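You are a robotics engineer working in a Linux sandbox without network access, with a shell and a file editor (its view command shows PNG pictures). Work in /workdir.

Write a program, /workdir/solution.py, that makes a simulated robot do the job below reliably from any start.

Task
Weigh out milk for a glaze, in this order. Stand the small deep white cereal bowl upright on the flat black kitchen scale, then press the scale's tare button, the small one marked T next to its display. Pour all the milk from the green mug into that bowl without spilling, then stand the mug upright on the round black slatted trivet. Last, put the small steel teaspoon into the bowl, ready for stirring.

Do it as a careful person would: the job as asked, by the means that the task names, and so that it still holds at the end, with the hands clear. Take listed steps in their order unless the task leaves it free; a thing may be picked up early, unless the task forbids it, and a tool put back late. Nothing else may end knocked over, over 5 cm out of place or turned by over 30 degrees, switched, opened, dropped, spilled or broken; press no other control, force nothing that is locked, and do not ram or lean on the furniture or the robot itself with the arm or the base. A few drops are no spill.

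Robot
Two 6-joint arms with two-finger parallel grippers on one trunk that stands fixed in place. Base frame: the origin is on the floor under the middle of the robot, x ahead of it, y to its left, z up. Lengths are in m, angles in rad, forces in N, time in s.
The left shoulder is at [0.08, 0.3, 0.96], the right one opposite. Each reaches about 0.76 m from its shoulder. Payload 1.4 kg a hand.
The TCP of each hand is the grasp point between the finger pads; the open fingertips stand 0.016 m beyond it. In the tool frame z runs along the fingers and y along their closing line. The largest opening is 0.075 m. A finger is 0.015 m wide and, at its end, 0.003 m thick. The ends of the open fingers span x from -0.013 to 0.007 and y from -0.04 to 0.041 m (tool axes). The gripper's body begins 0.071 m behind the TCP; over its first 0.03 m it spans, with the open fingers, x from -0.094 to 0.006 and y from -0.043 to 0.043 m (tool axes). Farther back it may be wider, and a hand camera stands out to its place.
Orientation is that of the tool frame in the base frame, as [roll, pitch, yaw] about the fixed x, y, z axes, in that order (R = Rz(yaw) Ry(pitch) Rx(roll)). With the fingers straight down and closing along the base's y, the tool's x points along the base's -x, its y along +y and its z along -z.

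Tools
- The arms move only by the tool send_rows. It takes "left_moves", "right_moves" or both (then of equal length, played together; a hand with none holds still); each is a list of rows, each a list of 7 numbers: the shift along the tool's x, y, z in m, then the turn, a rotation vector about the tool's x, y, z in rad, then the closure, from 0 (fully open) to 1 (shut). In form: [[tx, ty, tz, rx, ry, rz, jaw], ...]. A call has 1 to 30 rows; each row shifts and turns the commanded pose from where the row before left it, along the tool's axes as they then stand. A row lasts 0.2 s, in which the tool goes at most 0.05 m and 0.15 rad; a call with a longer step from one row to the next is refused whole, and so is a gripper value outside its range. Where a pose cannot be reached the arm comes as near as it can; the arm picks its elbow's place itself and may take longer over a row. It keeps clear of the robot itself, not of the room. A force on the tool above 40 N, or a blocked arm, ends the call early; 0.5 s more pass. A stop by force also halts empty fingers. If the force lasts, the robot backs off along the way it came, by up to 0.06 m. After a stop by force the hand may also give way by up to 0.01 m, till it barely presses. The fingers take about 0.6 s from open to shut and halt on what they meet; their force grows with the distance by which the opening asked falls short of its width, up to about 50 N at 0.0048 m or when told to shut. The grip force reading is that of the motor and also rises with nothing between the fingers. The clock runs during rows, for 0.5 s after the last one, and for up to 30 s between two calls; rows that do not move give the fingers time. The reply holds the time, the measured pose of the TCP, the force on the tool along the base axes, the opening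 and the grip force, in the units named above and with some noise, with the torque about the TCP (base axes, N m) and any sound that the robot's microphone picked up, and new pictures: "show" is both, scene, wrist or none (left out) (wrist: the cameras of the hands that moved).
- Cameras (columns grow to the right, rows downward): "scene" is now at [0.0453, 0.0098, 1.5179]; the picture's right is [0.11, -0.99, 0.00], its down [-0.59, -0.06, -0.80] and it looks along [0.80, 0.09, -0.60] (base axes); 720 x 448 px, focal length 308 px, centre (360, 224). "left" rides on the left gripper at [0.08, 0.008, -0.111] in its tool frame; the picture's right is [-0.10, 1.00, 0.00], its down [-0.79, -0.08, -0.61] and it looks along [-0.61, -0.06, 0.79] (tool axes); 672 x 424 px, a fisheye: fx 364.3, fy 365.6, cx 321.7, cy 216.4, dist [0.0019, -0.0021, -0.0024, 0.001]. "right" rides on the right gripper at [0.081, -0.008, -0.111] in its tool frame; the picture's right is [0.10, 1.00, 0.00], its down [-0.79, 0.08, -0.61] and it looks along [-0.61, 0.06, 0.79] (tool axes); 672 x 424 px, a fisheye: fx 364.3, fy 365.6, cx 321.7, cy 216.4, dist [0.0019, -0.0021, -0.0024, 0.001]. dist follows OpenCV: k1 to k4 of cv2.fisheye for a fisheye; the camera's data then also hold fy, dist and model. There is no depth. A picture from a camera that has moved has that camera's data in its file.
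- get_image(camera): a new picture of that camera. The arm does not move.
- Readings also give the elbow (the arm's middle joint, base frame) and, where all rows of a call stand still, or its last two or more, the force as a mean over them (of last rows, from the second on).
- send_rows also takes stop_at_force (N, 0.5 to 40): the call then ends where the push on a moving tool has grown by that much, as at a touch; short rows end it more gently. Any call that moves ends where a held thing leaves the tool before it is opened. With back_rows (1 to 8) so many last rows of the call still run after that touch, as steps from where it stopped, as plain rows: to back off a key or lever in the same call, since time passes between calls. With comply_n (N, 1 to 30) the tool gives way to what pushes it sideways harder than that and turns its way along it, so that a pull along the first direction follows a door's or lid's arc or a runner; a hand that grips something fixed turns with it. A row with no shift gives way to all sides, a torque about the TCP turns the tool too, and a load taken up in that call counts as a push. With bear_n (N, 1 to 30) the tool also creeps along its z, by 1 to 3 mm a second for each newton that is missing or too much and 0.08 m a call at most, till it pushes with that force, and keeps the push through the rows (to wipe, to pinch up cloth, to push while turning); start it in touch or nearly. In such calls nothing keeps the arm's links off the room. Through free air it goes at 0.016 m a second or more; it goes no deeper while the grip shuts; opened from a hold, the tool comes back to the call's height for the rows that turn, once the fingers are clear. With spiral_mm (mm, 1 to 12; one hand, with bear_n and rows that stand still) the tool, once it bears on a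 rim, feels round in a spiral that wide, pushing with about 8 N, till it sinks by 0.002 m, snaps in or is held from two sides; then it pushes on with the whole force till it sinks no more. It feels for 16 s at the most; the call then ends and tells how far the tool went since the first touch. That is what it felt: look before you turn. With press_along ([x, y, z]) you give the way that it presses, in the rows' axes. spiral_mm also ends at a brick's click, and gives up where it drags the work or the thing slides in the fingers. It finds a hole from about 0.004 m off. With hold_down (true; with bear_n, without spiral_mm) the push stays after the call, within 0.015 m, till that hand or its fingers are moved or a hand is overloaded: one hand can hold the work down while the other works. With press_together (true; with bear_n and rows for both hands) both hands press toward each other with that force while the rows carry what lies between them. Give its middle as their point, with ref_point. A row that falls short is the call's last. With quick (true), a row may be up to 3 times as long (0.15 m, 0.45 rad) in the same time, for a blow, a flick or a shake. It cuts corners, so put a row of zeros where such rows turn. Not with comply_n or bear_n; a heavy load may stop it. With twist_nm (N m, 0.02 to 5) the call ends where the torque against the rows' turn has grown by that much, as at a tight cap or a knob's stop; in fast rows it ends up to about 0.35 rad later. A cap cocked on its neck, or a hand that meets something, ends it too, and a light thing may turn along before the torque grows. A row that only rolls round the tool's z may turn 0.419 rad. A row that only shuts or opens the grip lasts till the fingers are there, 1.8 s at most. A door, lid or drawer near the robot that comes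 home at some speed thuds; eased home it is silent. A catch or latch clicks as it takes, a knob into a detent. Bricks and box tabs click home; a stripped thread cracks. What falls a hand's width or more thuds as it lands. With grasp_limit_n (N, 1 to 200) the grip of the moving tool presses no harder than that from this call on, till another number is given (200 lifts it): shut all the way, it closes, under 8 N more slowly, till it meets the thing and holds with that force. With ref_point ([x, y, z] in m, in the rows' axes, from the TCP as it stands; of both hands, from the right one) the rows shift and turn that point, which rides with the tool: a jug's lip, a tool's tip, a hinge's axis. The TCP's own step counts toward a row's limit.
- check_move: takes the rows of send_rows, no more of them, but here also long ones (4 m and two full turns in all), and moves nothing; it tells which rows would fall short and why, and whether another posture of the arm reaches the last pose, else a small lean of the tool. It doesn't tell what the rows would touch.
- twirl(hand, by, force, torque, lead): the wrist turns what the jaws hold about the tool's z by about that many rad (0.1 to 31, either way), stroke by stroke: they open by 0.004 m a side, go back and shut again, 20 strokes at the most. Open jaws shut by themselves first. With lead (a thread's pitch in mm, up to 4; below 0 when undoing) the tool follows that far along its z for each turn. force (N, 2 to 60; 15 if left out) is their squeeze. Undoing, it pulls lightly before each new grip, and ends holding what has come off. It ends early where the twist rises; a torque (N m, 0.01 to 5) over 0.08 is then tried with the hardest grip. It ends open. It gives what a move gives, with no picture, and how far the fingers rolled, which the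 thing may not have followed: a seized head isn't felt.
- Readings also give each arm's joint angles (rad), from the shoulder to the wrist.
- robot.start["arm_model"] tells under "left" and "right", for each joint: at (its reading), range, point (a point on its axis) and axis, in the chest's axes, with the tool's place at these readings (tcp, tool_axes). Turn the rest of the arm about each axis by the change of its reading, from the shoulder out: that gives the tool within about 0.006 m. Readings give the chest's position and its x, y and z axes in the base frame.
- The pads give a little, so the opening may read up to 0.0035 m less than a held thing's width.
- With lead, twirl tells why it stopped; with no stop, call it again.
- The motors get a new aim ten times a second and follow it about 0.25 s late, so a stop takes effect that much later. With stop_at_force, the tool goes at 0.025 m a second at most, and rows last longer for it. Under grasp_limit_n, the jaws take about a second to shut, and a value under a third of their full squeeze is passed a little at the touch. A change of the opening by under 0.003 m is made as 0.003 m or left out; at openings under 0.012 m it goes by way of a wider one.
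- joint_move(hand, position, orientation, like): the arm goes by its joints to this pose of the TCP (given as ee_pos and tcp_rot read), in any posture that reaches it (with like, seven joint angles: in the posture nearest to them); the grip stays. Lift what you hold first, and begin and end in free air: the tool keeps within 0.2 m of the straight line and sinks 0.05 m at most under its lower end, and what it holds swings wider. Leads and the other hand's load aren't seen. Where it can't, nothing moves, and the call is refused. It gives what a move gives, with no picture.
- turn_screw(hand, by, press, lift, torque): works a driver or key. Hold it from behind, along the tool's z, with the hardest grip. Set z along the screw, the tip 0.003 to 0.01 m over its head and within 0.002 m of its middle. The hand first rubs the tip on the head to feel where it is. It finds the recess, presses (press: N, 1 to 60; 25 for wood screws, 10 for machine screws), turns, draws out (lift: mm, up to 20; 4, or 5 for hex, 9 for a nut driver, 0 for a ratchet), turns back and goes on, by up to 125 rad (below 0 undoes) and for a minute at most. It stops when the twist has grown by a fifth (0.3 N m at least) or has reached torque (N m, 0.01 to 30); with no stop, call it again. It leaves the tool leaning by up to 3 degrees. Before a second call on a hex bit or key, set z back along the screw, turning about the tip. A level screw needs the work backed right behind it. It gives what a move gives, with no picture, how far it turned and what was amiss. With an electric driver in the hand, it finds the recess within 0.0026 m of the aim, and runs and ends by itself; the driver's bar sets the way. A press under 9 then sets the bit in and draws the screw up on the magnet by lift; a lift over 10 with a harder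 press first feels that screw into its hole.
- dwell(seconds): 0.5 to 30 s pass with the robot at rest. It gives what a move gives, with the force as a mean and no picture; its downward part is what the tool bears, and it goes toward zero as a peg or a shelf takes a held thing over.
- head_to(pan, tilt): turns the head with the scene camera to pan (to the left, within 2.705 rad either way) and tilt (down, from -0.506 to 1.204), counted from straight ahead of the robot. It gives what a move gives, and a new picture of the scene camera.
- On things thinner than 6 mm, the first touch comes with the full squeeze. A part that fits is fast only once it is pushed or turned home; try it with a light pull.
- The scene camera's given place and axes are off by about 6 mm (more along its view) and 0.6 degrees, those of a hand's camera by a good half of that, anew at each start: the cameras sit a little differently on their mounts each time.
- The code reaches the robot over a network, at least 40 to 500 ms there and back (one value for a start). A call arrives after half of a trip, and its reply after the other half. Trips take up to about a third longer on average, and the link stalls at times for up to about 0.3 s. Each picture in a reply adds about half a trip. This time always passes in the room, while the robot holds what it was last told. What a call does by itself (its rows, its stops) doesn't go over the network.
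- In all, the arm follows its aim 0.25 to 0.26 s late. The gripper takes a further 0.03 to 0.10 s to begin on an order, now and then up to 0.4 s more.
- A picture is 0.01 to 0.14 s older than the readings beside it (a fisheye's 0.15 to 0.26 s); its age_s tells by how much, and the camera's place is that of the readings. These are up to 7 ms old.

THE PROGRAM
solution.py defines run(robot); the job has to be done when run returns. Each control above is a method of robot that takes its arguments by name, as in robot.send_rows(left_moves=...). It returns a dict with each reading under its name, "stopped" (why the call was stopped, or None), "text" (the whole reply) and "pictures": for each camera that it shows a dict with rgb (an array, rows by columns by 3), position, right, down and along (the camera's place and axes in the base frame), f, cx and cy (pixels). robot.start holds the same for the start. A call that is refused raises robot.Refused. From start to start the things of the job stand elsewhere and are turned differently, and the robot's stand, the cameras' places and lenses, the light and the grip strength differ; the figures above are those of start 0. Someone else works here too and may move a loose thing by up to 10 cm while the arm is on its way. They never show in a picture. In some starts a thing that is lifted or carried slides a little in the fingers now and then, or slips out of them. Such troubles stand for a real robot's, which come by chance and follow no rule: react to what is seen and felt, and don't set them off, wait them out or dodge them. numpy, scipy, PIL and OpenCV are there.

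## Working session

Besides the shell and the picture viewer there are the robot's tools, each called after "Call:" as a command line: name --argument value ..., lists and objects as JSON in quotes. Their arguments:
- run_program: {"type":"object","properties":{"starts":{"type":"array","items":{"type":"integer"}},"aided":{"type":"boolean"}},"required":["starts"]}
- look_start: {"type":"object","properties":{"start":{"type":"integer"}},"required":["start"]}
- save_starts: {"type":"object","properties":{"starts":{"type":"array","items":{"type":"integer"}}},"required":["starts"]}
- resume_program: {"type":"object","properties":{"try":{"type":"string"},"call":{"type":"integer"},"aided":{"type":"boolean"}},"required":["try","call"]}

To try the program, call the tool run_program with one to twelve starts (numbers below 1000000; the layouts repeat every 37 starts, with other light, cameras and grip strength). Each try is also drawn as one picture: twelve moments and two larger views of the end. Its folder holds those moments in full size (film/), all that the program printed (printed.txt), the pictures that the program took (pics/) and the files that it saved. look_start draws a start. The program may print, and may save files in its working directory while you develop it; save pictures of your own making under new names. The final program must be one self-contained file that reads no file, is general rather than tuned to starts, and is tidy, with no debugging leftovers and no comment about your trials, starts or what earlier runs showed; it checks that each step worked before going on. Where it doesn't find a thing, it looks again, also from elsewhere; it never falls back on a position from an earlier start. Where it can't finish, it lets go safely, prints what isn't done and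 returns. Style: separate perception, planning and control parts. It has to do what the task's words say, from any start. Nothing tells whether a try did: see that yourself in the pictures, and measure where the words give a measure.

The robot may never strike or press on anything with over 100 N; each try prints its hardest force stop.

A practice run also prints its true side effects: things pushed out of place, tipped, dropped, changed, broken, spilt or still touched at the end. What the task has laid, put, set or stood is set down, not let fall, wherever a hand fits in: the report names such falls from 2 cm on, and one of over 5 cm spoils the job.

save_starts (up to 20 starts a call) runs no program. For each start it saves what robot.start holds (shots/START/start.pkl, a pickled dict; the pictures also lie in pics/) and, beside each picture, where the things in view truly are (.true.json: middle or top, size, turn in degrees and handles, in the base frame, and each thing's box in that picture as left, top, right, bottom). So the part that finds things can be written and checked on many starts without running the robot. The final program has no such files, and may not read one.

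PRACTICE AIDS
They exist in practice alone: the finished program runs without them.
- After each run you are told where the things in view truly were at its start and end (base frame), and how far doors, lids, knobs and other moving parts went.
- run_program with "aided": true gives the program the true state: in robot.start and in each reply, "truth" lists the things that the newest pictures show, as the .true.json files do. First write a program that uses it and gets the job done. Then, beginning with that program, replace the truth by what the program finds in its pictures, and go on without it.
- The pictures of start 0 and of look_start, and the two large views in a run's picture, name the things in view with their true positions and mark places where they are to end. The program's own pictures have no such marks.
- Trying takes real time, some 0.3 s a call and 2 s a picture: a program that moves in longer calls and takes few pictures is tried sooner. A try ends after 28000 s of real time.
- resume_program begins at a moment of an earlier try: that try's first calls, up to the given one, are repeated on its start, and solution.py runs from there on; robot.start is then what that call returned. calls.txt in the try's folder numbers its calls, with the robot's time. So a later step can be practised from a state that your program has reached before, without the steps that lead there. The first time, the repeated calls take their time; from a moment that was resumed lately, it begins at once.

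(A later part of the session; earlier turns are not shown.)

```bash
cd /workdir; cat src/a_base.py src/b_see.py
```

```text
"""Weigh out milk for a glaze.

The left arm stands the bowl on the scale and presses tare. The right arm turns the mug until it can
take it by the handle, pours the milk and stands the mug on the trivet. The left arm then lays the
teaspoon into the bowl. Each step is checked, and begun afresh after a setback.

Parts: geometry, perception, planning, control, and the job that strings them together.
"""

from itertools import product

import cv2
import numpy as np
from scipy.spatial.transform import Rotation

rad = np.radians
UP = np.array([0.0, 0.0, 1.0])
SIDES = ("left", "right")
OUTLINED = ("scale", "trivet", "bowl", "mug")

# Sizes of the things (m). A thing's frame lies in the middle of its foot.
TABLE_Z = 0.88
BOWL_R, BOWL_H = 0.075, 0.068
BOWL_WALL = np.array([[0.030, 0.0], [0.053, 0.018], [0.063, 0.032], [0.070, 0.050], [0.075, 0.068]])
SCALE_W, SCALE_D, SCALE_H = 0.169, 0.2195, 0.018
DISPLAY_AT, DISPLAY_W, DISPLAY_D = np.array([0.0, -0.0856, SCALE_H]), 0.0604, 0.025
BUTTON = np.array([0.055, -0.0858, 0.021])
MUG_R, MUG_H = 0.039, 0.095
MUG_HANDLE = np.array([[0.043, 0, 0.077], [0.052, 0, 0.083], [0.061, 0, 0.080], [0.068, 0, 0.071],
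                       [0.072, 0, 0.058], [0.070, 0, 0.045], [0.064, 0, 0.034], [0.055, 0, 0.024],
                       [0.045, 0, 0.019]])
TRIVET_R, TRIVET_H = 0.090, 0.018
# Along the spoon, from the end of its handle to its tip: place, half width and height.
SPOON = 0.001 * np.array([[-70, 2, 2], [-62, 5, 2], [-40, 4.7, 3.5], [-20, 3.5, 7.5], [0, 2.5, 11], [18, 1.8, 13],
                          [24, 3, 12], [30, 10, 11], [38, 13.5, 10], [47, 14.5, 10], [56, 13, 10], [64, 9, 10],
                          [70, 2, 10]])

# The hand, in tool axes.
FULL_OPENING = 0.075
FINGER_EDGE = 0.001 * np.array([[3, 24.5, -50], [3, 21, -40], [3, 12.6, -20], [3, 8.6, -10], [3, 6.2, 0],
                                [3, 3.7, 14], [3, 2.5, 17.5], [2, 0, 17.5], [-13, 0, 12], [-23, 0, 0],
                                [-35, 0, -20], [-46, 0, -36], [-50, 0, -50]])


class Setback(Exception):
    """Something did not go as planned, and the step has to be begun afresh."""


# ======================================================================================
# Geometry
# ======================================================================================

def norm(v):
    return float(np.linalg.norm(v))


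def unit(v):
    return np.asarray(v, float) / norm(v)


def wrap(angle):
    return (angle + np.pi) % (2 * np.pi) - np.pi


def turn(vector):
    return Rotation.from_rotvec(vector).as_matrix()


def turn_of(matrix):
    return Rotation.from_matrix(matrix).as_rotvec()


def heading(angle):
    return np.array([np.cos(angle), np.sin(angle), 0.0])


def azimuth(v):
    return float(np.arctan2(v[1], v[0]))


def arc(radius, z, start, end, count, closed=False):
    a = np.linspace(start, end, count, endpoint=not closed)
    return np.column_stack([radius * np.cos(a), radius * np.sin(a), np.full(count, z)])


def circle(radius, z, count):
    return arc(radius, z, 0, 2 * np.pi, count, closed=True)


def spread(points, count, closed=True):
    """Evenly spaced points along a polyline."""
    points = np.vstack([points, points[:1]]) if closed else np.asarray(points)
    s = np.r_[0, np.cumsum(np.linalg.norm(np.diff(points, axis=0), axis=1))]
    t = (np.arange(count) + 0.5) / count * s[-1]
    return np.column_stack([np.interp(t, s, column) for column in points.T])


def rounded_rectangle(width, depth, corner, z):
    signs = [(1, 1), (-1, 1), (-1, -1), (1, -1)]
    return np.vstack([arc(corner, z, k * np.pi / 2, (k + 1) * np.pi / 2, 7)
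                      + [sx * (width / 2 - corner), sy * (depth / 2 - corner), 0]
                      for k, (sx, sy) in enumerate(signs)])


class Pose:
    """A rigid transform. Twists are six numbers in base axes: a turn, then a shift."""

    def __init__(self, p, R=None):
        self.p = np.array(p, float)
        self.R = np.eye(3) if R is None else np.array(R, float)

    def __matmul__(self, other):
        if isinstance(other, Pose):
            return Pose(self.p + self.R @ other.p, self.R @ other.R)
        return np.asarray(other) @ self.R.T + self.p

    def inverse(self):
        return Pose(-self.R.T @ self.p, self.R.T)

    def shifted(self, shift):
        return Pose(self.p + shift, self.R)

    def turned(self, vector, about):
        Q = turn(vector)
        return Pose(about + Q @ (self.p - about), Q @ self.R)

    def twisted(self, twist):
        return Pose(self.p + twist[3:], turn(twist[:3]) @ self.R)

    def twist_to(self, other):
        return np.r_[turn_of(other.R @ self.R.T), other.p - self.p]

    def toward(self, other, share):
        return self.twisted(share * self.twist_to(other))

    @property
    def yaw(self):
        return azimuth(self.R[:, 0])

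    @property
    def tilt(self):
        return float(np.arccos(np.clip(self.R[2, 2], -1, 1)))


def upright(p, yaw=0.0):
    return Pose(p, turn(UP * yaw))


def tool_at(p, bearing, pitch, roll=0.0, point=(0, 0, 0)):
    """The tool pose with `point` (tool axes) at p and the fingers along `bearing`, `pitch`
    below level. With no roll they close sideways and the camera hangs below them."""
    z = np.cos(pitch) * heading(bearing) - np.sin(pitch) * UP
    y = heading(bearing + np.pi / 2)
    R = np.column_stack([np.cross(y, z), y, z]) @ turn([0, 0, roll])
    return Pose(p - R @ np.asarray(point, float), R)


def distance_to(name, pose, points):
    """How far points lie outside a thing, taken as a simple solid."""
    if name == "handle":
        return np.linalg.norm(points[..., None, :] - pose @ MUG_HANDLE, axis=-1).min(-1) - 0.007
    x, y, z = np.moveaxis(pose.inverse() @ points, -1, 0)
    if name == "scale":
        aside, top = np.maximum(np.abs(x) - SCALE_W / 2, np.abs(y) - SCALE_D / 2), SCALE_H
    elif name == "bowl":
        aside, top = np.hypot(x, y) - np.interp(z, BOWL_WALL[:, 1], BOWL_WALL[:, 0]), BOWL_H
    elif name == "trivet":
        aside, top = np.hypot(x, y) - TRIVET_R, TRIVET_H
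    elif name == "mug":
        aside, top = np.hypot(x, y) - MUG_R, MUG_H
    else:
        aside, top = np.hypot(np.maximum(np.abs(x) - 0.056, 0), y) - SPOON[:, 1].max(), SPOON[:, 2].max()
    beyond = np.maximum(z - top, -z)
    return np.where((aside > 0) & (beyond > 0), np.hypot(aside, beyond), np.maximum(aside, beyond))


class Kinematics:
    """Closed-form model of one arm, with its measures taken from the robot's own arm model."""

    MOVING = [0, 1, 3, 4, 5, 6]

    def __init__(self, start, side):
        model = start["arm_model"][side]
        at, points, self.limits = (np.array(model[key])[self.MOVING] for key in ("at", "point", "range"))
        self.sign = 1 if side == "left" else -1
        self.base = np.array(start["chest position"]) + [points[0, 0], points[0, 1], points[1, 2]]
        upper, fore = points[2] - points[1], points[3] - points[2]
        self.offset = norm((points[1] - points[0])[:2])
        self.upper, self.fore = norm(upper), norm(fore)
        self.straight = at[2] - np.arccos(unit(upper) @ unit(fore))
        in_tool = (points - model["tcp"]) @ np.array(model["tool_axes"]).T
        self.wrist = np.array([in_tool[5, 0], 0.0, in_tool[4, 2]])
        self.link = in_tool[4, 2] - in_tool[3, 2]

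    def chain(self, q):
        """Shoulder, elbow, wrist joint and wrist centre, then the tool's pose."""
        out = heading(-self.sign * q[0])
        pitch = q[1] + q[2] + q[3]

        def leaning(angle):
            return np.sin(angle) * out + np.cos(angle) * UP

        joints = self.base + np.cumsum([self.offset * out, self.upper * leaning(q[1]),
                                        self.fore * leaning(q[1] + q[2] - self.straight),
                                        self.link * leaning(pitch)], axis=0)
        swing, roll = self.sign * (q[4] - np.pi / 2), -self.sign * q[5]
        z = np.cos(swing) * leaning(pitch) + np.sin(swing) * np.array([-out[1], out[0], 0.0])
        x = leaning(pitch + np.pi / 2)
        y = np.cross(z, x)
        c, s = np.cos(roll), np.sin(roll)
        R = np.column_stack([c * x + s * y, c * y - s * x, z])
        return joints, Pose(joints[3] - R @ self.wrist, R)

    def pose(self, q):
        return self.chain(q)[1]

    def solve(self, pose):
        """The joint angles, and how much farther the arm could stretch (below 0: out of reach)."""
        centre = pose @ self.wrist - self.base
        bearing = azimuth(centre)
        out, side = heading(bearing), heading(bearing + np.pi / 2)
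        z = pose.R[:, 2]
        pitch = wrap(np.arctan2(z @ out, z[2]) - np.pi / 2) + np.pi / 2
        swing = np.arcsin(np.clip(z @ side, -1, 1))
        r = centre @ out - self.offset - self.link * np.sin(pitch)
        h = centre[2] - self.link * np.cos(pitch)
        span = np.hypot(r, h)
        bend = np.arccos(np.clip((span ** 2 - self.upper ** 2 - self.fore ** 2)
                                 / (2 * self.upper * self.fore), -1, 1))
        lift = np.arctan2(r, h) - np.arctan2(self.fore * np.sin(bend), self.upper + self.fore * np.cos(bend))
        x = np.cos(pitch) * out - np.sin(pitch) * UP
        roll = np.arctan2(z @ np.cross(x, pose.R[:, 0]), pose.R[:, 0] @ x)
        q = np.array([-self.sign * bearing, lift, bend + self.straight, pitch - lift - bend - self.straight,
                      np.pi / 2 + self.sign * swing, -self.sign * roll])
        return q, self.upper + self.fore - span

    def room(self, q):
        """The least angle that is left to a joint's end."""
        return min(np.min(q - self.limits[:, 0]), np.min(self.limits[:, 1] - q))

    def jacobian(self, q):
        joints, tool = self.chain(q)
        out = heading(-self.sign * q[0])
        side = np.array([-out[1], out[0], 0.0])
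        pitch = q[1] + q[2] + q[3]
        axes = np.array([-self.sign * UP, side, side, side,
                         self.sign * (np.sin(pitch) * UP - np.cos(pitch) * out), -self.sign * tool.R[:, 2]])
        origins = np.vstack([self.base, joints, joints[3]])
        return np.vstack([axes.T, np.cross(axes, tool.p - origins).T])

    def bearing(self, p):
        return azimuth(p - self.base)

    def distance(self, p):
        return norm((p - self.base)[:2])


def read_pose(reply, side):
    return Pose(reply[side + "_ee_pos"], Rotation.from_euler("xyz", reply[side + "_tcp_rot"]).as_matrix())


def read_joints(reply, side):
    return np.array(reply[side + "_joint angles"])[Kinematics.MOVING]


# ======================================================================================
# Perception
# ======================================================================================

class Camera:
    """A pinhole or fisheye camera; the pose's axes are right, down and along."""

    def __init__(self, data, pose=None):
        self.data = data
        if pose is None:
            u, _, vt = np.linalg.svd(np.column_stack([data["right"], data["down"], data["along"]]))
            pose = Pose(data["position"], u @ vt)
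        self.pose = pose
        self.focal = np.array([data["f"], data.get("fy", data["f"])])
        self.fisheye = data.get("model") == "fisheye"
        self.centre = np.array([data["cx"], data["cy"]]) - (0.0 if self.fisheye else 0.5)

    def at(self, pose):
        return Camera(self.data, pose)

    def project(self, points):
        v = (points - self.pose.p) @ self.pose.R
        if not self.fisheye:
            return v[..., :2] / np.maximum(v[..., 2:], 0.02) * self.focal + self.centre
        r = np.maximum(np.hypot(v[..., 0], v[..., 1]), 1e-9)
        angle = np.arctan2(r, v[..., 2])
        bent = angle * np.polyval([*self.data["dist"][::-1], 1.0], np.minimum(angle, 1.3) ** 2)
        return v[..., :2] * (bent / r)[..., None] * self.focal + self.centre

    def pixels_per_metre(self, points):
        return self.focal[0] / np.linalg.norm(points - self.pose.p, axis=-1)


def sample(image, pixels, border=cv2.BORDER_REPLICATE):
    grid = np.ascontiguousarray(pixels, np.float32).reshape(-1, pixels.shape[-2], 2)
    values = cv2.remap(image, grid, None, cv2.INTER_LINEAR, borderMode=border)
    return values.reshape(pixels.shape[:-1] + image.shape[2:])


class Picture:
    """A picture, with maps in which each kind of thing stands out from the wooden top."""

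    def __init__(self, data, source):
        self.source = source
        self.camera = self.nominal = Camera(data)
        self.rgb = cv2.GaussianBlur(data["rgb"].astype(np.float32), (0, 0), 0.8)
        red, green, blue = cv2.split(np.log(self.rgb + 12))
        self.maps = {"grey": blue - 1.15 * red, "dark": -0.6 * red, "white": 1.5 * blue - red,
                     "green": 2 * green - 2.3 * red, "bright": 0.6 * green, "steel": blue - 1.65 * red,
                     "glaze": np.minimum(green - red + 0.1, green - blue - 0.2)}
        self.free = np.ones(red.shape, np.float32)

    def hide(self, hulls):
        """Leave out of account what lies within these point sets (in pixels)."""
        covered = np.zeros(self.free.shape, np.uint8)
        for pixels in hulls:
            cv2.fillConvexPoly(covered, cv2.convexHull(np.clip(pixels, -3000, 3000).astype(np.int32)), 1)
        self.free = 1.0 - cv2.dilate(covered, np.ones((7, 7), np.uint8)).astype(np.float32)

    def sees(self, pixels):
        return sample(self.free, pixels, cv2.BORDER_CONSTANT) > 0.99

    def values(self, kind, points):
        """A map's values at points in the base frame, and whether they are in view."""
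        pixels = self.camera.project(points)
        return sample(self.maps[kind], pixels), self.sees(pixels)

    def contrast(self, kind, pixels, normals, gap):
        """How much more of this kind the inside of each outline point shows than the outside."""
        inner, outer = pixels - gap * normals, pixels + gap * normals
        step = sample(self.maps[kind], inner) - sample(self.maps[kind], outer)
        return np.clip(step, -0.6, 0.6) * (self.sees(inner) & self.sees(outer))

    def edges(self, kind, pixels, normals, reach):
        """Along each normal, the distance to the best edge within `reach` pixels, and whether there is one."""
        offsets = np.arange(-reach - 4, reach + 4.01, 0.5)
        line = pixels[:, None] + normals[:, None] * offsets[:, None]
        values, seen = sample(self.maps[kind], line), self.sees(line)
        steps = (values[:, 4:-12] - values[:, 12:-4]) * (seen[:, 4:-12] & seen[:, 12:-4])
        offsets = offsets[8:-8]
        best = np.argmax(steps * (1 - 0.3 * (offsets / reach) ** 2), axis=1)
        rows = np.arange(len(pixels))
        colours = sample(self.rgb, line)[rows[:, None], best[:, None] + np.arange(2, 15)]
        span = colours[:, 0] - colours[:, -1]
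        mix = np.einsum("nkc,nc->nk", colours - colours[:, -1:], span) / (np.sum(span ** 2, 1)[:, None] + 1e-6)
        return offsets[best] + 0.5 * (np.clip(mix, 0, 1).sum(1) - 6.5), steps[rows, best] > 0.15


class Outline:
    """A closed curve on a thing, the kind of map that is high inside it, and how far the visible
< truncated lines 356-448 >
...and_errors(self, side, q, R):
        """The matrix that takes the state to the twist from a hand's reading to its true pose:
        offsets of the joints, their flex, offsets of the tool, and a drift."""
        J = self.kinematics[side].jacobian(q)
        matrix = np.zeros((6, len(self.mean)))
        matrix[:, self.block[side]] = np.hstack([J, -J[:, 1:4] * J[5, 1:4], np.kron(np.eye(2), R)])
        matrix[:, self.block[side + " drift"]] = np.eye(6) * self.drift_kept(side, q)
        return matrix

    def present_errors(self, side):
        return self.hand_errors(side, read_joints(self.link.reply, side), read_pose(self.link.reply, side).R)

    def hand(self, side):
        return read_pose(self.link.reply, side).twisted(self.present_errors(side) @ self.mean)

    def camera(self, picture):
        """The true camera of a picture, and how its twist depends on the state: by way of
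        its mount, and by way of the hand that carries it."""
        side, pose = picture.source, picture.nominal.pose
        by_mount, by_hand = np.zeros((2, 6, len(self.mean)))
        by_mount[:, self.block["scene" if side == "scene" else side + " camera"]] = np.kron(np.eye(2), pose.R)
        pose = pose.twisted(by_mount @ self.mean)
        if side != "scene":
            read = read_pose(self.link.reply, side)
            pose = self.hand(side) @ read.inverse() @ pose
            by_hand = self.present_errors(side)
            by_hand[3:] += np.cross(by_hand[:3].T, pose.p - read.p).T
        return picture.nominal.at(pose), by_mount, by_hand

    # ---- the things

    def knows(self, name):
        return name in self.anchor

    def resting(self):
        return [name for name in self.anchor if name not in self.carrier]

    def carried(self, side):
        return next((name for name, carrier in self.carrier.items() if carrier == side), None)

    def in_hand(self, name):
        """A held thing's pose in tool axes."""
        return Pose(np.zeros(3)).twisted(self.mean[self.block[name]]) @ self.anchor[name]

    def thing(self, name):
        if name in self.carrier:
            return self.hand(self.carrier[name]) @ self.in_hand(name)
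        return self.anchor[name].twisted(self.mean[self.block[name]])

    def thing_errors(self, name):
        """How a thing's twist depends on the state, and the point about which it turns."""
        if name not in self.carrier:
            return np.eye(len(self.mean))[self.block[name]], self.thing(name).p
        hand, matrix = self.hand(self.carrier[name]), self.present_errors(self.carrier[name])
        matrix[:, self.block[name]] = np.kron(np.eye(2), hand.R)
        return matrix, hand.p

    def put(self, name, pose, carrier=None):
        """Start a thing's estimate afresh, at rest or in a hand."""
        block, spreads = self.block[name], self.RESTING + [0, 0, 0.2 * (name == "scale"), 0, 0, 0]
        self.forget(name)
        if carrier:
            self.carrier[name], pose, spreads = carrier, self.hand(carrier).inverse() @ pose, self.HELD
        self.anchor[name] = pose
        self.mean[block] = self.cov[block, :] = self.cov[:, block] = 0
        self.cov[block, block] = np.diag(spreads ** 2)

    def forget(self, name):
        self.anchor.pop(name, None)
        self.carrier.pop(name, None)

    def turn_to(self, name, yaw):
        self.anchor[name] = upright(self.anchor[name].p, yaw)

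    def loosen(self, name):
        """Allow for a held thing having slid in the fingers."""
        self.cov[self.block[name], self.block[name]] += np.diag(self.HELD ** 2)

    def height_under(self, p):
        """The height of what a thing at p would stand on."""
        for name, height in (("scale", SCALE_H), ("trivet", TRIVET_H)):
            if self.knows(name) and distance_to(name, self.thing(name), np.r_[p[:2], TABLE_Z + height / 2]) < 0:
                return TABLE_Z + height
        return TABLE_Z

    def gaps(self, points, ignore=()):
        """How far points lie from the table and from the things on it."""
        gaps = np.ones(points.shape[:-1]) if "table" in ignore else points[..., 2] - TABLE_Z
        for name in self.resting():
            for part in {name, "handle" if name == "mug" else name} - set(ignore):
                gaps = np.minimum(gaps, distance_to(part, self.thing(name), points))
        return gaps

    def unhidden(self, points, eye, names, behind=0.0):
        """Whether the line of sight to each point, drawn on behind it, misses these things."""
        toward = (eye - points) / np.linalg.norm(eye - points, axis=-1, keepdims=True)
        rays = points[..., None, :] + np.arange(-behind, 0.2, 0.006)[:, None] * toward[..., None, :]
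        clear = np.ones(points.shape[:-1], bool)
        for name in filter(self.knows, names):
            clear &= distance_to(name, self.thing(name), rays).min(-1) > 0.003
        return clear

    # ---- taking in a picture

    def take(self, source):
        """The newest picture of a camera, with the robot's own parts masked."""
        picture = Picture(self.link.reply["pictures"][source], source)
        for side in SIDES:
            q, block = read_joints(self.link.reply, side), self.block[side + " drift"]
            kept = self.drift_kept(side, q)
            self.mean[block] *= kept
            self.cov[block, :] *= kept
            self.cov[:, block] *= kept
            self.cov[block, block] += np.diag((1.02 - kept ** 2) * self.DRIFT ** 2)
            self.last_joints[side] = q
        self.mask_robot(picture)
        return picture

    def mask_robot(self, picture):
        picture.camera = camera = self.camera(picture)[0]
        ball = np.vstack([np.eye(3), -np.eye(3)])
        finger = np.vstack([spread(FINGER_EDGE, 40), [[0.004, 0.027, -0.054], [0.004, 0.026, -0.07]]])
        body = np.array(list(product((-0.094, 0.006), (-0.06, 0.06), (-0.066, -0.085))))
        parts = []
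        for side in SIDES if picture.source == "scene" else [picture.source]:
            hand, shift = self.hand(side), [0, self.link.reply[side + "_opening"] / 2, 0]
            parts += [hand @ ((finger + shift) * [1, sign, 1]) for sign in (1, -1)] + [hand @ body]
            if picture.source == "scene":
                joints = self.kinematics[side].chain(read_joints(self.link.reply, side))[0]
                joints = np.vstack([joints, hand @ [[-0.044, 0, -0.1], [0.085, 0, -0.115]]])
                parts += [np.vstack([a + r * ball, b + r * ball])
                          for a, b, r in zip(joints, joints[1:], (0.06, 0.06, 0.055, 0.045, 0.022))]
        picture.hide([camera.project(part) for part in parts])

    def curves(self, picture, name):
        """A thing's outlines, or the fingers', each with its points in the base frame."""
        if name == "fingers":
            hand = self.hand(picture.source)
            return [(o, hand @ o.points) for o in finger_outlines(self.link.reply[picture.source + "_opening"])]
        pose = self.thing(name)
        return [(o, pose @ o.points) for o in outlines(name, pose.inverse() @ picture.camera.pose.p)]

    def measure(self, picture, name, reach):
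        """Edge misfits (in standard deviations) with their gradients, and the number of points in view."""
        camera, by_mount, by_hand = self.camera(picture)
        picture.camera = camera
        misfits, gradients, in_view = [np.zeros(0)], [np.zeros((0, len(self.mean)))], 0
        for outline, points in self.curves(picture, name):
            pixels, normals = outline.seen(camera, points)
            offsets, found = picture.edges(outline.kind, pixels, normals, reach)
            visible = outline.used & picture.sees(pixels - 3 * normals) & picture.sees(pixels + 3 * normals)
            visible &= self.unhidden(points, camera.pose.p, {"bowl", "mug"} - {name})
            in_view += visible.sum()
            keep = found & visible
            if not keep.any():
                continue
            points, normals = points[keep], normals[keep]
            moves = camera.project(points + 1e-5 * np.eye(3)[:, None]) - camera.project(points)
            g = np.einsum("knc,nc->nk", moves, normals) / 1e-5
            rows = -np.hstack([np.cross(points - camera.pose.p, g), g])
            if name == "fingers":
                rows, model_error = rows @ by_mount, 0.0002
            else:
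                by_thing, pivot = self.thing_errors(name)
                rows = rows @ (by_mount + by_hand) + np.hstack([np.cross(points - pivot, g), g]) @ by_thing
                model_error = 0.0006
            deviation = np.hypot(0.5, model_error * camera.pixels_per_metre(points))
            misfits.append(offsets[keep] / deviation)
            gradients.append(rows / deviation[:, None])
        return np.concatenate(misfits), np.vstack(gradients), in_view

    def support(self, picture, name):
        """The share of a thing's visible outline that lies on edges, or None if too little is in view."""
        misfits, _, in_view = self.measure(picture, name, 3)
        return np.sum(np.abs(misfits) < 2) / in_view if in_view >= 20 else None

    def align(self, picture, names, by, block):
        """Turn the camera, by way of one block of the state, until the outlines lie near their edges."""
        camera, variances = picture.camera, np.diag(by @ self.cov @ by.T)
        steps = np.arange(0, min(2.5 * np.sqrt(variances[:3].sum() / 3 + variances[3:].sum() / 0.06), 0.14), 0.01)
        steps = np.r_[-steps[:0:-1], steps]
        turns = np.array(sorted(product(steps, steps, [0.0]), key=norm)) @ camera.pose.R.T
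        scores = np.zeros(len(turns))
        for name in names:
            for outline, points in self.curves(picture, name):
                pixels, normals = outline.seen(camera, points)
                moved = camera.project(points - np.cross(turns[:, None], points - camera.pose.p))
                scores += picture.contrast(outline.kind, pixels + moved - camera.project(points), normals, 4) @ outline.used
        self.mean[block] += np.linalg.lstsq(by[:, block], np.r_[turns[np.argmax(scores)], 0, 0, 0], rcond=None)[0]

    def fit(self, picture, names, reaches=(10, 6, 3, 3), align=None):
        """One filter update from the edges of these things. Those that do not lie where they were
        believed to are left out; returns the support of each."""
        prior, information = self.mean.copy(), np.linalg.inv(self.cov)
        supports, names = {}, list(names)
        while names:
            if align:
                self.align(picture, names, *align)
            for reach in reaches:
                parts = [self.measure(picture, name, reach) for name in names]
                misfit, H = np.concatenate([p[0] for p in parts]), np.vstack([p[1] for p in parts])
                step = np.zeros(len(prior))
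                for width in (reach, reach / 2, reach / 3):
                    weight = 0.2 / (1 + ((misfit - H @ step) / width) ** 2)
                    normal = information + H.T @ (H * weight[:, None])
                    step = np.linalg.solve(normal, H.T @ (weight * misfit) - information @ (self.mean - prior))
                self.mean += step
            supports.update({name: self.support(picture, name) for name in names})
            worst = min(names, key=lambda name: -1 if supports[name] is None else supports[name])
            if (supports[worst] or 0) >= self.SUPPORTED:
                self.cov = np.linalg.inv(normal)
                self.cov = (self.cov + self.cov.T) / 2
                break
            names = [name for name in names if name != worst and supports[name] is not None]
            self.mean = prior.copy()
            picture.camera = self.camera(picture)[0]
        picture.camera = self.camera(picture)[0]
        return supports

    def fit_fingers(self, picture):
        """Learn how a hand's camera sits on its mount from the fingers in its picture."""
        picture.hide([])
        self.fit(picture, ["fingers"], align=(self.camera(picture)[1], self.block[picture.source + " camera"]))
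        self.mask_robot(picture)

    def update(self, picture):
        """Take in all things that a picture shows; returns the support of each."""
        held = [name for name in OUTLINED if name in self.carrier]
        resting = [name for name in OUTLINED if name in self.resting()]
        if picture.source == "scene":
            return self.fit(picture, held + resting)
        supports = self.fit(picture, held, (30, 18, 10, 6, 3, 3))
        by_hand = self.camera(picture)[2], self.block[picture.source + " drift"]
        return {**supports, **self.fit(picture, resting, (14, 10, 6, 3, 3), align=by_hand)}

    # ---- finding a thing anew

    def search(self, picture, name, region):
        """The poses on the table, within a region, at which a thing's outlines show best."""
        camera, step = picture.camera, 0.012 if name == "scale" else 0.008
        places = table_grid(region, step).reshape(-1, 3)
        eyes = camera.pose.p - places
        gap = max(2.0, 0.7 * step * camera.pixels_per_metre(places.mean(0)))
        if name == "scale":
            yaws = np.outer(np.arange(0, 2 * np.pi, rad(10)), np.ones(len(places)))
        else:
            yaws = np.arctan2(eyes[:, 1], eyes[:, 0])[None]
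        scores = np.zeros(yaws.shape)
        for outline in outlines(name, np.array([norm(eyes.mean(0)[:2]), 0, eyes[0, 2]])):
            kind = "dark" if name == "trivet" else outline.kind
            for score, yaw in zip(scores, yaws):
                points = placed(outline.points[::2], places, yaw)
                score += picture.contrast(kind, *outline.seen(camera, points), gap).sum(1)
        best, poses = scores.max(0), []
        for _ in range(3):
            k = np.argmax(best)
            poses.append(upright(places[k], yaws[np.argmax(scores[:, k]), k]))
            best = np.where(np.linalg.norm(places - places[k], axis=1) < 0.04, -np.inf, best)
        return poses

    def locate(self, picture, name, region):
        """Find a thing anew within a region. Nothing changes if it does not show there."""
        if name == "spoon":
            pose = find_spoon(self, picture, region)
            if pose:
                self.put(name, pose)
            return pose is not None
        before = self.mean.copy(), self.cov.copy(), dict(self.anchor)
        for pose in self.search(picture, name, region):
            sight = picture.camera.pose.p - pose.p
            raised = pose.shifted(sight / sight[2] * SCALE_H)
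            stacked = name in ("bowl", "mug") and self.height_under(raised.p) > TABLE_Z
            self.put(name, raised if stacked else pose)
            if (self.fit(picture, [name])[name] or 0) >= self.SUPPORTED + 0.1:
                return True
            self.mean, self.cov, self.anchor = before[0].copy(), before[1].copy(), dict(before[2])
            picture.camera = self.camera(picture)[0]
        return False
```

```bash
cd /workdir; sed -n 90,190p src/b_see.py; cat src/c_find.py
```

```text
class Outline:
    """A closed curve on a thing, the kind of map that is high inside it, and how far the visible
    edge lies outside it (for the middle line of a round bar)."""

    def __init__(self, points, kind, swell=0.0, used=None):
        self.points, self.kind, self.swell = points, kind, swell
        self.used = np.ones(len(points), bool) if used is None else used

    def seen(self, camera, points):
        """Pixels and outward normals, given the curve's points in the base frame."""
        pixels = camera.project(points)
        along = np.roll(pixels, -1, axis=-2) - np.roll(pixels, 1, axis=-2)
        normals = along[..., ::-1] * [1, -1] / (np.linalg.norm(along, axis=-1, keepdims=True) + 1e-9)
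        outward = np.sum(normals * (pixels - pixels.mean(-2, keepdims=True)), axis=(-1, -2), keepdims=True)
        normals = normals * np.sign(outward)
        return pixels + normals * self.swell * camera.pixels_per_metre(points)[..., None], normals


def outlines(name, eye):
    """The outlines of a thing in its own frame, as they show from `eye` (in that frame).
    Level outlines are left out where they are seen too nearly edge on."""
    if name == "mug":
        facing = azimuth(eye)
        half = np.arccos(MUG_R / max(norm(eye[:2]), 1.05 * MUG_R))
        foot = arc(MUG_R - 0.003, 0.002, facing - half, facing + half, 21)
        wall = arc(MUG_R, 0.008, facing - half, facing + half, 2)
        rim = arc(MUG_R + 0.0003, MUG_H, facing + half, facing - half, 21)
        return [Outline(spread(np.vstack([foot, wall[1:], rim, wall[:1]]), 72), "green")]
    if name == "bowl":
        rim = Outline(circle(BOWL_R - 0.002, BOWL_H - 0.0005, 64), "white", 0.002)
        return [rim] if eye[2] - BOWL_H > 0.14 * norm(eye[:2]) else []
    if eye[2] - SCALE_H < 0.25 * norm(eye[:2]):
        return []
    if name == "trivet":
        return [Outline(circle(TRIVET_R - 0.004, TRIVET_H - 0.0035, 64), "grey", 0.004)]
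    plate = rounded_rectangle(SCALE_W - 0.002, SCALE_D - 0.002, 0.019, SCALE_H - 0.001)
    display = rounded_rectangle(DISPLAY_W, DISPLAY_D, 0.0005, 0.0) + DISPLAY_AT
    return [Outline(spread(plate, 80), "grey", 0.001), Outline(spread(display, 28), "bright")]


def finger_outlines(opening):
    """The fingers as their own camera sees them, in tool axes."""
    loop = spread(FINGER_EDGE, 44) + [0, opening / 2, 0]
    return [Outline(loop * [1, sign, 1], "dark", used=loop[:, 2] > -0.042) for sign in (1, -1)]


def placed(points, places, yaws):
    """Copies of a set of points, one for each upright pose."""
    c, s = np.cos(yaws)[:, None], np.sin(yaws)[:, None]
    x, y, z = points.T
    return places[:, None] + np.stack([c * x - s * y, s * x + c * y, z + 0 * c], axis=-1)


def table_grid(region, step):
    """Points on the table within a region (x from, x to, y from, y to), as rows and columns."""
    xs, ys = np.arange(region[0], region[1], step), np.arange(region[2], region[3], step)
    return np.stack(np.meshgrid(xs, ys, [TABLE_Z], indexing="ij"), axis=-1)[:, :, 0]


def region_round(p, reach):
    return p[0] - reach, p[0] + reach, p[1] - reach, p[1] + reach


class Belief:
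    """A Kalman filter over where the things are and how far the cameras and hands lie from where
    they are read. Every picture corrects all of it, by the edges of the things in view."""

    RESTING = np.array([1e-4, 1e-4, 1e-4, 0.02, 0.02, 2e-4])
    HELD = np.array([0.1, 0.1, 0.1, 0.005, 0.005, 0.005])
    DRIFT = np.array([0.004] * 3 + [0.0013] * 3)
    SUPPORTED = 0.5

    def __init__(self, link):
        self.link = link
        self.kinematics = {side: Kinematics(link.reply, side) for side in SIDES}
        spreads = {"scene": [0.011] * 3 + [0.007] * 3}
        for side in SIDES:
            spreads[side] = [0.022] * 6 + [0.04] * 3 + [0.015] * 3 + [0.003] * 3
            spreads[side + " drift"] = self.DRIFT
            spreads[side + " camera"] = [0.007] * 3 + [0.004] * 3
        spreads.update({name: self.RESTING for name in (*OUTLINED, "spoon")})
        ends = np.cumsum([len(s) for s in spreads.values()])
        self.block = {name: slice(end - len(s), end) for (name, s), end in zip(spreads.items(), ends)}
        self.mean = np.zeros(ends[-1])
        self.cov = np.diag(np.concatenate(list(spreads.values())) ** 2)
        self.anchor, self.carrier, self.last_joints = {}, {}, {}

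    # ---- the hands

    def drift_kept(self, side, q):
        """The share of the hand's unexplained error at the last picture that still holds at q."""
        last = self.last_joints.get(side)
        return 0.0 if last is None else np.exp(-norm(q - last) ** 2 / 0.6)

    def hand_errors(self, side, q, R):
        """The matrix that takes the state to the twist from a hand's reading to its true pose:
        offsets of the joints, their flex, offsets of the tool, and a drift."""
        J = self.kinematics[side].jacobian(q)
        matrix = np.zeros((6, len(self.mean)))
        matrix[:, self.block[side]] = np.hstack([J, -J[:, 1:4] * J[5, 1:4], np.kron(np.eye(2), R)])


SPOON_BOWL_AT = 0.047
SPOON_REACH = 0.73
SPOON_SCORE = 0.15


def spoon_scores(belief, picture, places, yaws):
    """For each pose, how much a spoon's shape stands out from the table round it, as steel or as a
    dark line. Shapes that run on beyond the spoon's ends count less."""
    gap = max(0.003, 2.5 / picture.camera.pixels_per_metre(places.mean(0)))
    x = np.linspace(-0.066, 0.066, 23)
    half, z = np.interp(x, SPOON[:, 0], SPOON[:, 1]), np.interp(x, SPOON[:, 0], SPOON[:, 2])
    lines = [np.column_stack([x, y, z]) for y in (-half - gap, -0.6 * half, 0 * half, 0.6 * half, half + gap)]
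    ends = [SPOON[end] * [1, 0, 1] + [sign * (gap + extra), 0, 0]
            for sign, end in ((-1, 0), (1, -1)) for extra in (0.002, 0.008, 0.016)]
    shape, beyond = placed(np.vstack(lines), places, yaws), placed(np.array(ends), places, yaws)
    ridge, overrun = -0.1, 0.0
    for kind in ("steel", "dark"):
        across, seen = (array.reshape(len(places), 5, -1) for array in picture.values(kind, shape))
        flanks = across[:, [0, 4]]
        ridge = np.clip(across[:, 1:4] - flanks.max(1, keepdims=True), ridge, 0.3)
        table = np.median(flanks, axis=(1, 2))[:, None]
        overrun = np.clip(picture.values(kind, beyond)[0] - table - 0.08, overrun, 0.3)
    ridge = ridge.mean(1) * seen.all(1)
    overrun *= belief.gaps(beyond, ["table", "spoon"]) > 0.012
    return 0.5 * (ridge[:, x < 0.026].mean(1) + ridge[:, x > 0.026].mean(1)) - 0.7 * overrun.mean(1)


def find_spoon(belief, picture, region):
    """The pose of the teaspoon within a region, or None. Patches of steel suggest where its bowl is;
    those on other things, or far beyond the arm's reach, do not count."""
    grid = table_grid(region, 0.003)
    steel, seen = picture.values("steel", grid + 0.01 * UP)
    patches = (cv2.GaussianBlur(steel, (0, 0), 2.5) - cv2.GaussianBlur(steel, (0, 0), 7)) * seen
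    peaks = (patches == cv2.dilate(patches, np.ones((7, 7)))) & (patches > 0.03)
    centres = grid[peaks][np.argsort(-patches[peaks])]
    centres = centres[belief.unhidden(centres + 0.01 * UP, picture.camera.pose.p, OUTLINED)]

    def best_near(guess, step, yaw_step, yaw_count):
        _, centre, yaw = guess
        steps = np.array(list(product(range(-2, 3), range(-2, 3), range(-yaw_count, yaw_count + 1))))
        yaws, centres = yaw + yaw_step * steps[:, 2], centre + step * steps * [1, 1, 0]
        places = centres - SPOON_BOWL_AT * np.column_stack([np.cos(yaws), np.sin(yaws), 0 * yaws])
        scores = spoon_scores(belief, picture, places, yaws) - (places[:, 0] > SPOON_REACH)
        k = np.argmax(scores)
        return scores[k], centres[k], yaws[k]

    guesses = [best_near((0.0, centre, 0.0), 0.004, rad(4), 45) for centre in centres[:40]]
    guesses = [best_near(best_near(guess, 0.002, rad(1.5), 4), 0.0007, rad(0.5), 3)
               for guess in sorted(guesses, key=lambda guess: -guess[0])[:4]]
    score, centre, yaw = max(guesses, key=lambda guess: guess[0], default=(0.0, None, None))
    return upright(centre - SPOON_BOWL_AT * heading(yaw), yaw) if score > SPOON_SCORE else None


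def steel_in_bowl(belief, picture):
    """The share of the white bowl's mouth through which something thin and dark shows."""
    steps = np.arange(-0.062, 0.0621, 0.001)
    grid = np.stack(np.meshgrid(steps, steps, [BOWL_H]), axis=-1)[:, :, 0]
    values, seen = picture.values("bright", belief.thing("bowl") @ grid)
    inside = seen & (np.hypot(grid[..., 0], grid[..., 1]) < 0.058)
    strokes = cv2.morphologyEx(np.where(inside, values, values.min()), cv2.MORPH_BLACKHAT, np.ones((25, 25), np.uint8))
    return float(np.sum(inside & (strokes > 0.15)) / max(inside.sum(), 1))


HANDLE_YAWS = rad(np.arange(-180, 180, 2))


def handle_votes(belief, picture):
    """For each way that the mug may face, how well the picture shows a handle there: as green
    where it would stand out from the mug, and as a lighter band where it would lie before it."""
    mug, eye = belief.thing("mug"), picture.camera.pose.p
    points = placed(spread(MUG_HANDLE, 14, closed=False), mug.p[None], HANDLE_YAWS)
    glaze, seen = picture.values("glaze", points)
    stands_out = seen & belief.unhidden(points, eye, ("mug", "bowl"), behind=0.12)
    before = seen & ~stands_out & belief.unhidden(points, eye, ("mug", "bowl")) & (points[..., 2] > mug.p[2] + 0.05)
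    aside = 0.011 * unit(np.cross(UP, mug.p - eye))
    left, middle, right = (picture.values("bright", points + k * aside)[0] for k in (-1, 0, 1))
    band = np.clip((middle - np.maximum(left, right)) / 0.1, -0.3, 1) * (glaze > 0)
    return (np.clip(glaze / 0.12, -1, 1) * stands_out + (band - 0.2) * before).sum(1)


def handle_yaw(votes):
    """The way that the mug faces, by the votes of its pictures, or None if they do not tell."""
    weights = np.exp(0.5 * (votes - votes.max()))
    mean = weights @ np.exp(1j * HANDLE_YAWS) / weights.sum()
    return float(np.angle(mean)) if votes.max() > -2 and abs(mean) > 0.99 else None


def display_width(belief, picture):
    """The share of the scale's display that its text spans, or None if the display is not in plain view."""
    xs, ys = np.linspace(-0.45, 0.45, 91), np.linspace(-0.33, 0.33, 16)
    grid = np.stack(np.meshgrid(xs * DISPLAY_W, ys * DISPLAY_D, [0.0]), axis=-1)[:, :, 0]
    points = belief.thing("scale") @ (grid + DISPLAY_AT)
    values, seen = picture.values("bright", points)
    seen &= belief.unhidden(points, picture.camera.pose.p, ("mug", "bowl"))
    strokes = cv2.morphologyEx(values, cv2.MORPH_BLACKHAT, np.ones((1, 17), np.uint8))
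    ink = np.sort(strokes, axis=0)[-2]
    width = float(np.ptp(xs[ink >= 0.35 * ink.max()]))
    return width if seen.all() and ink.max() > 0.12 and width > 0.38 else None
```

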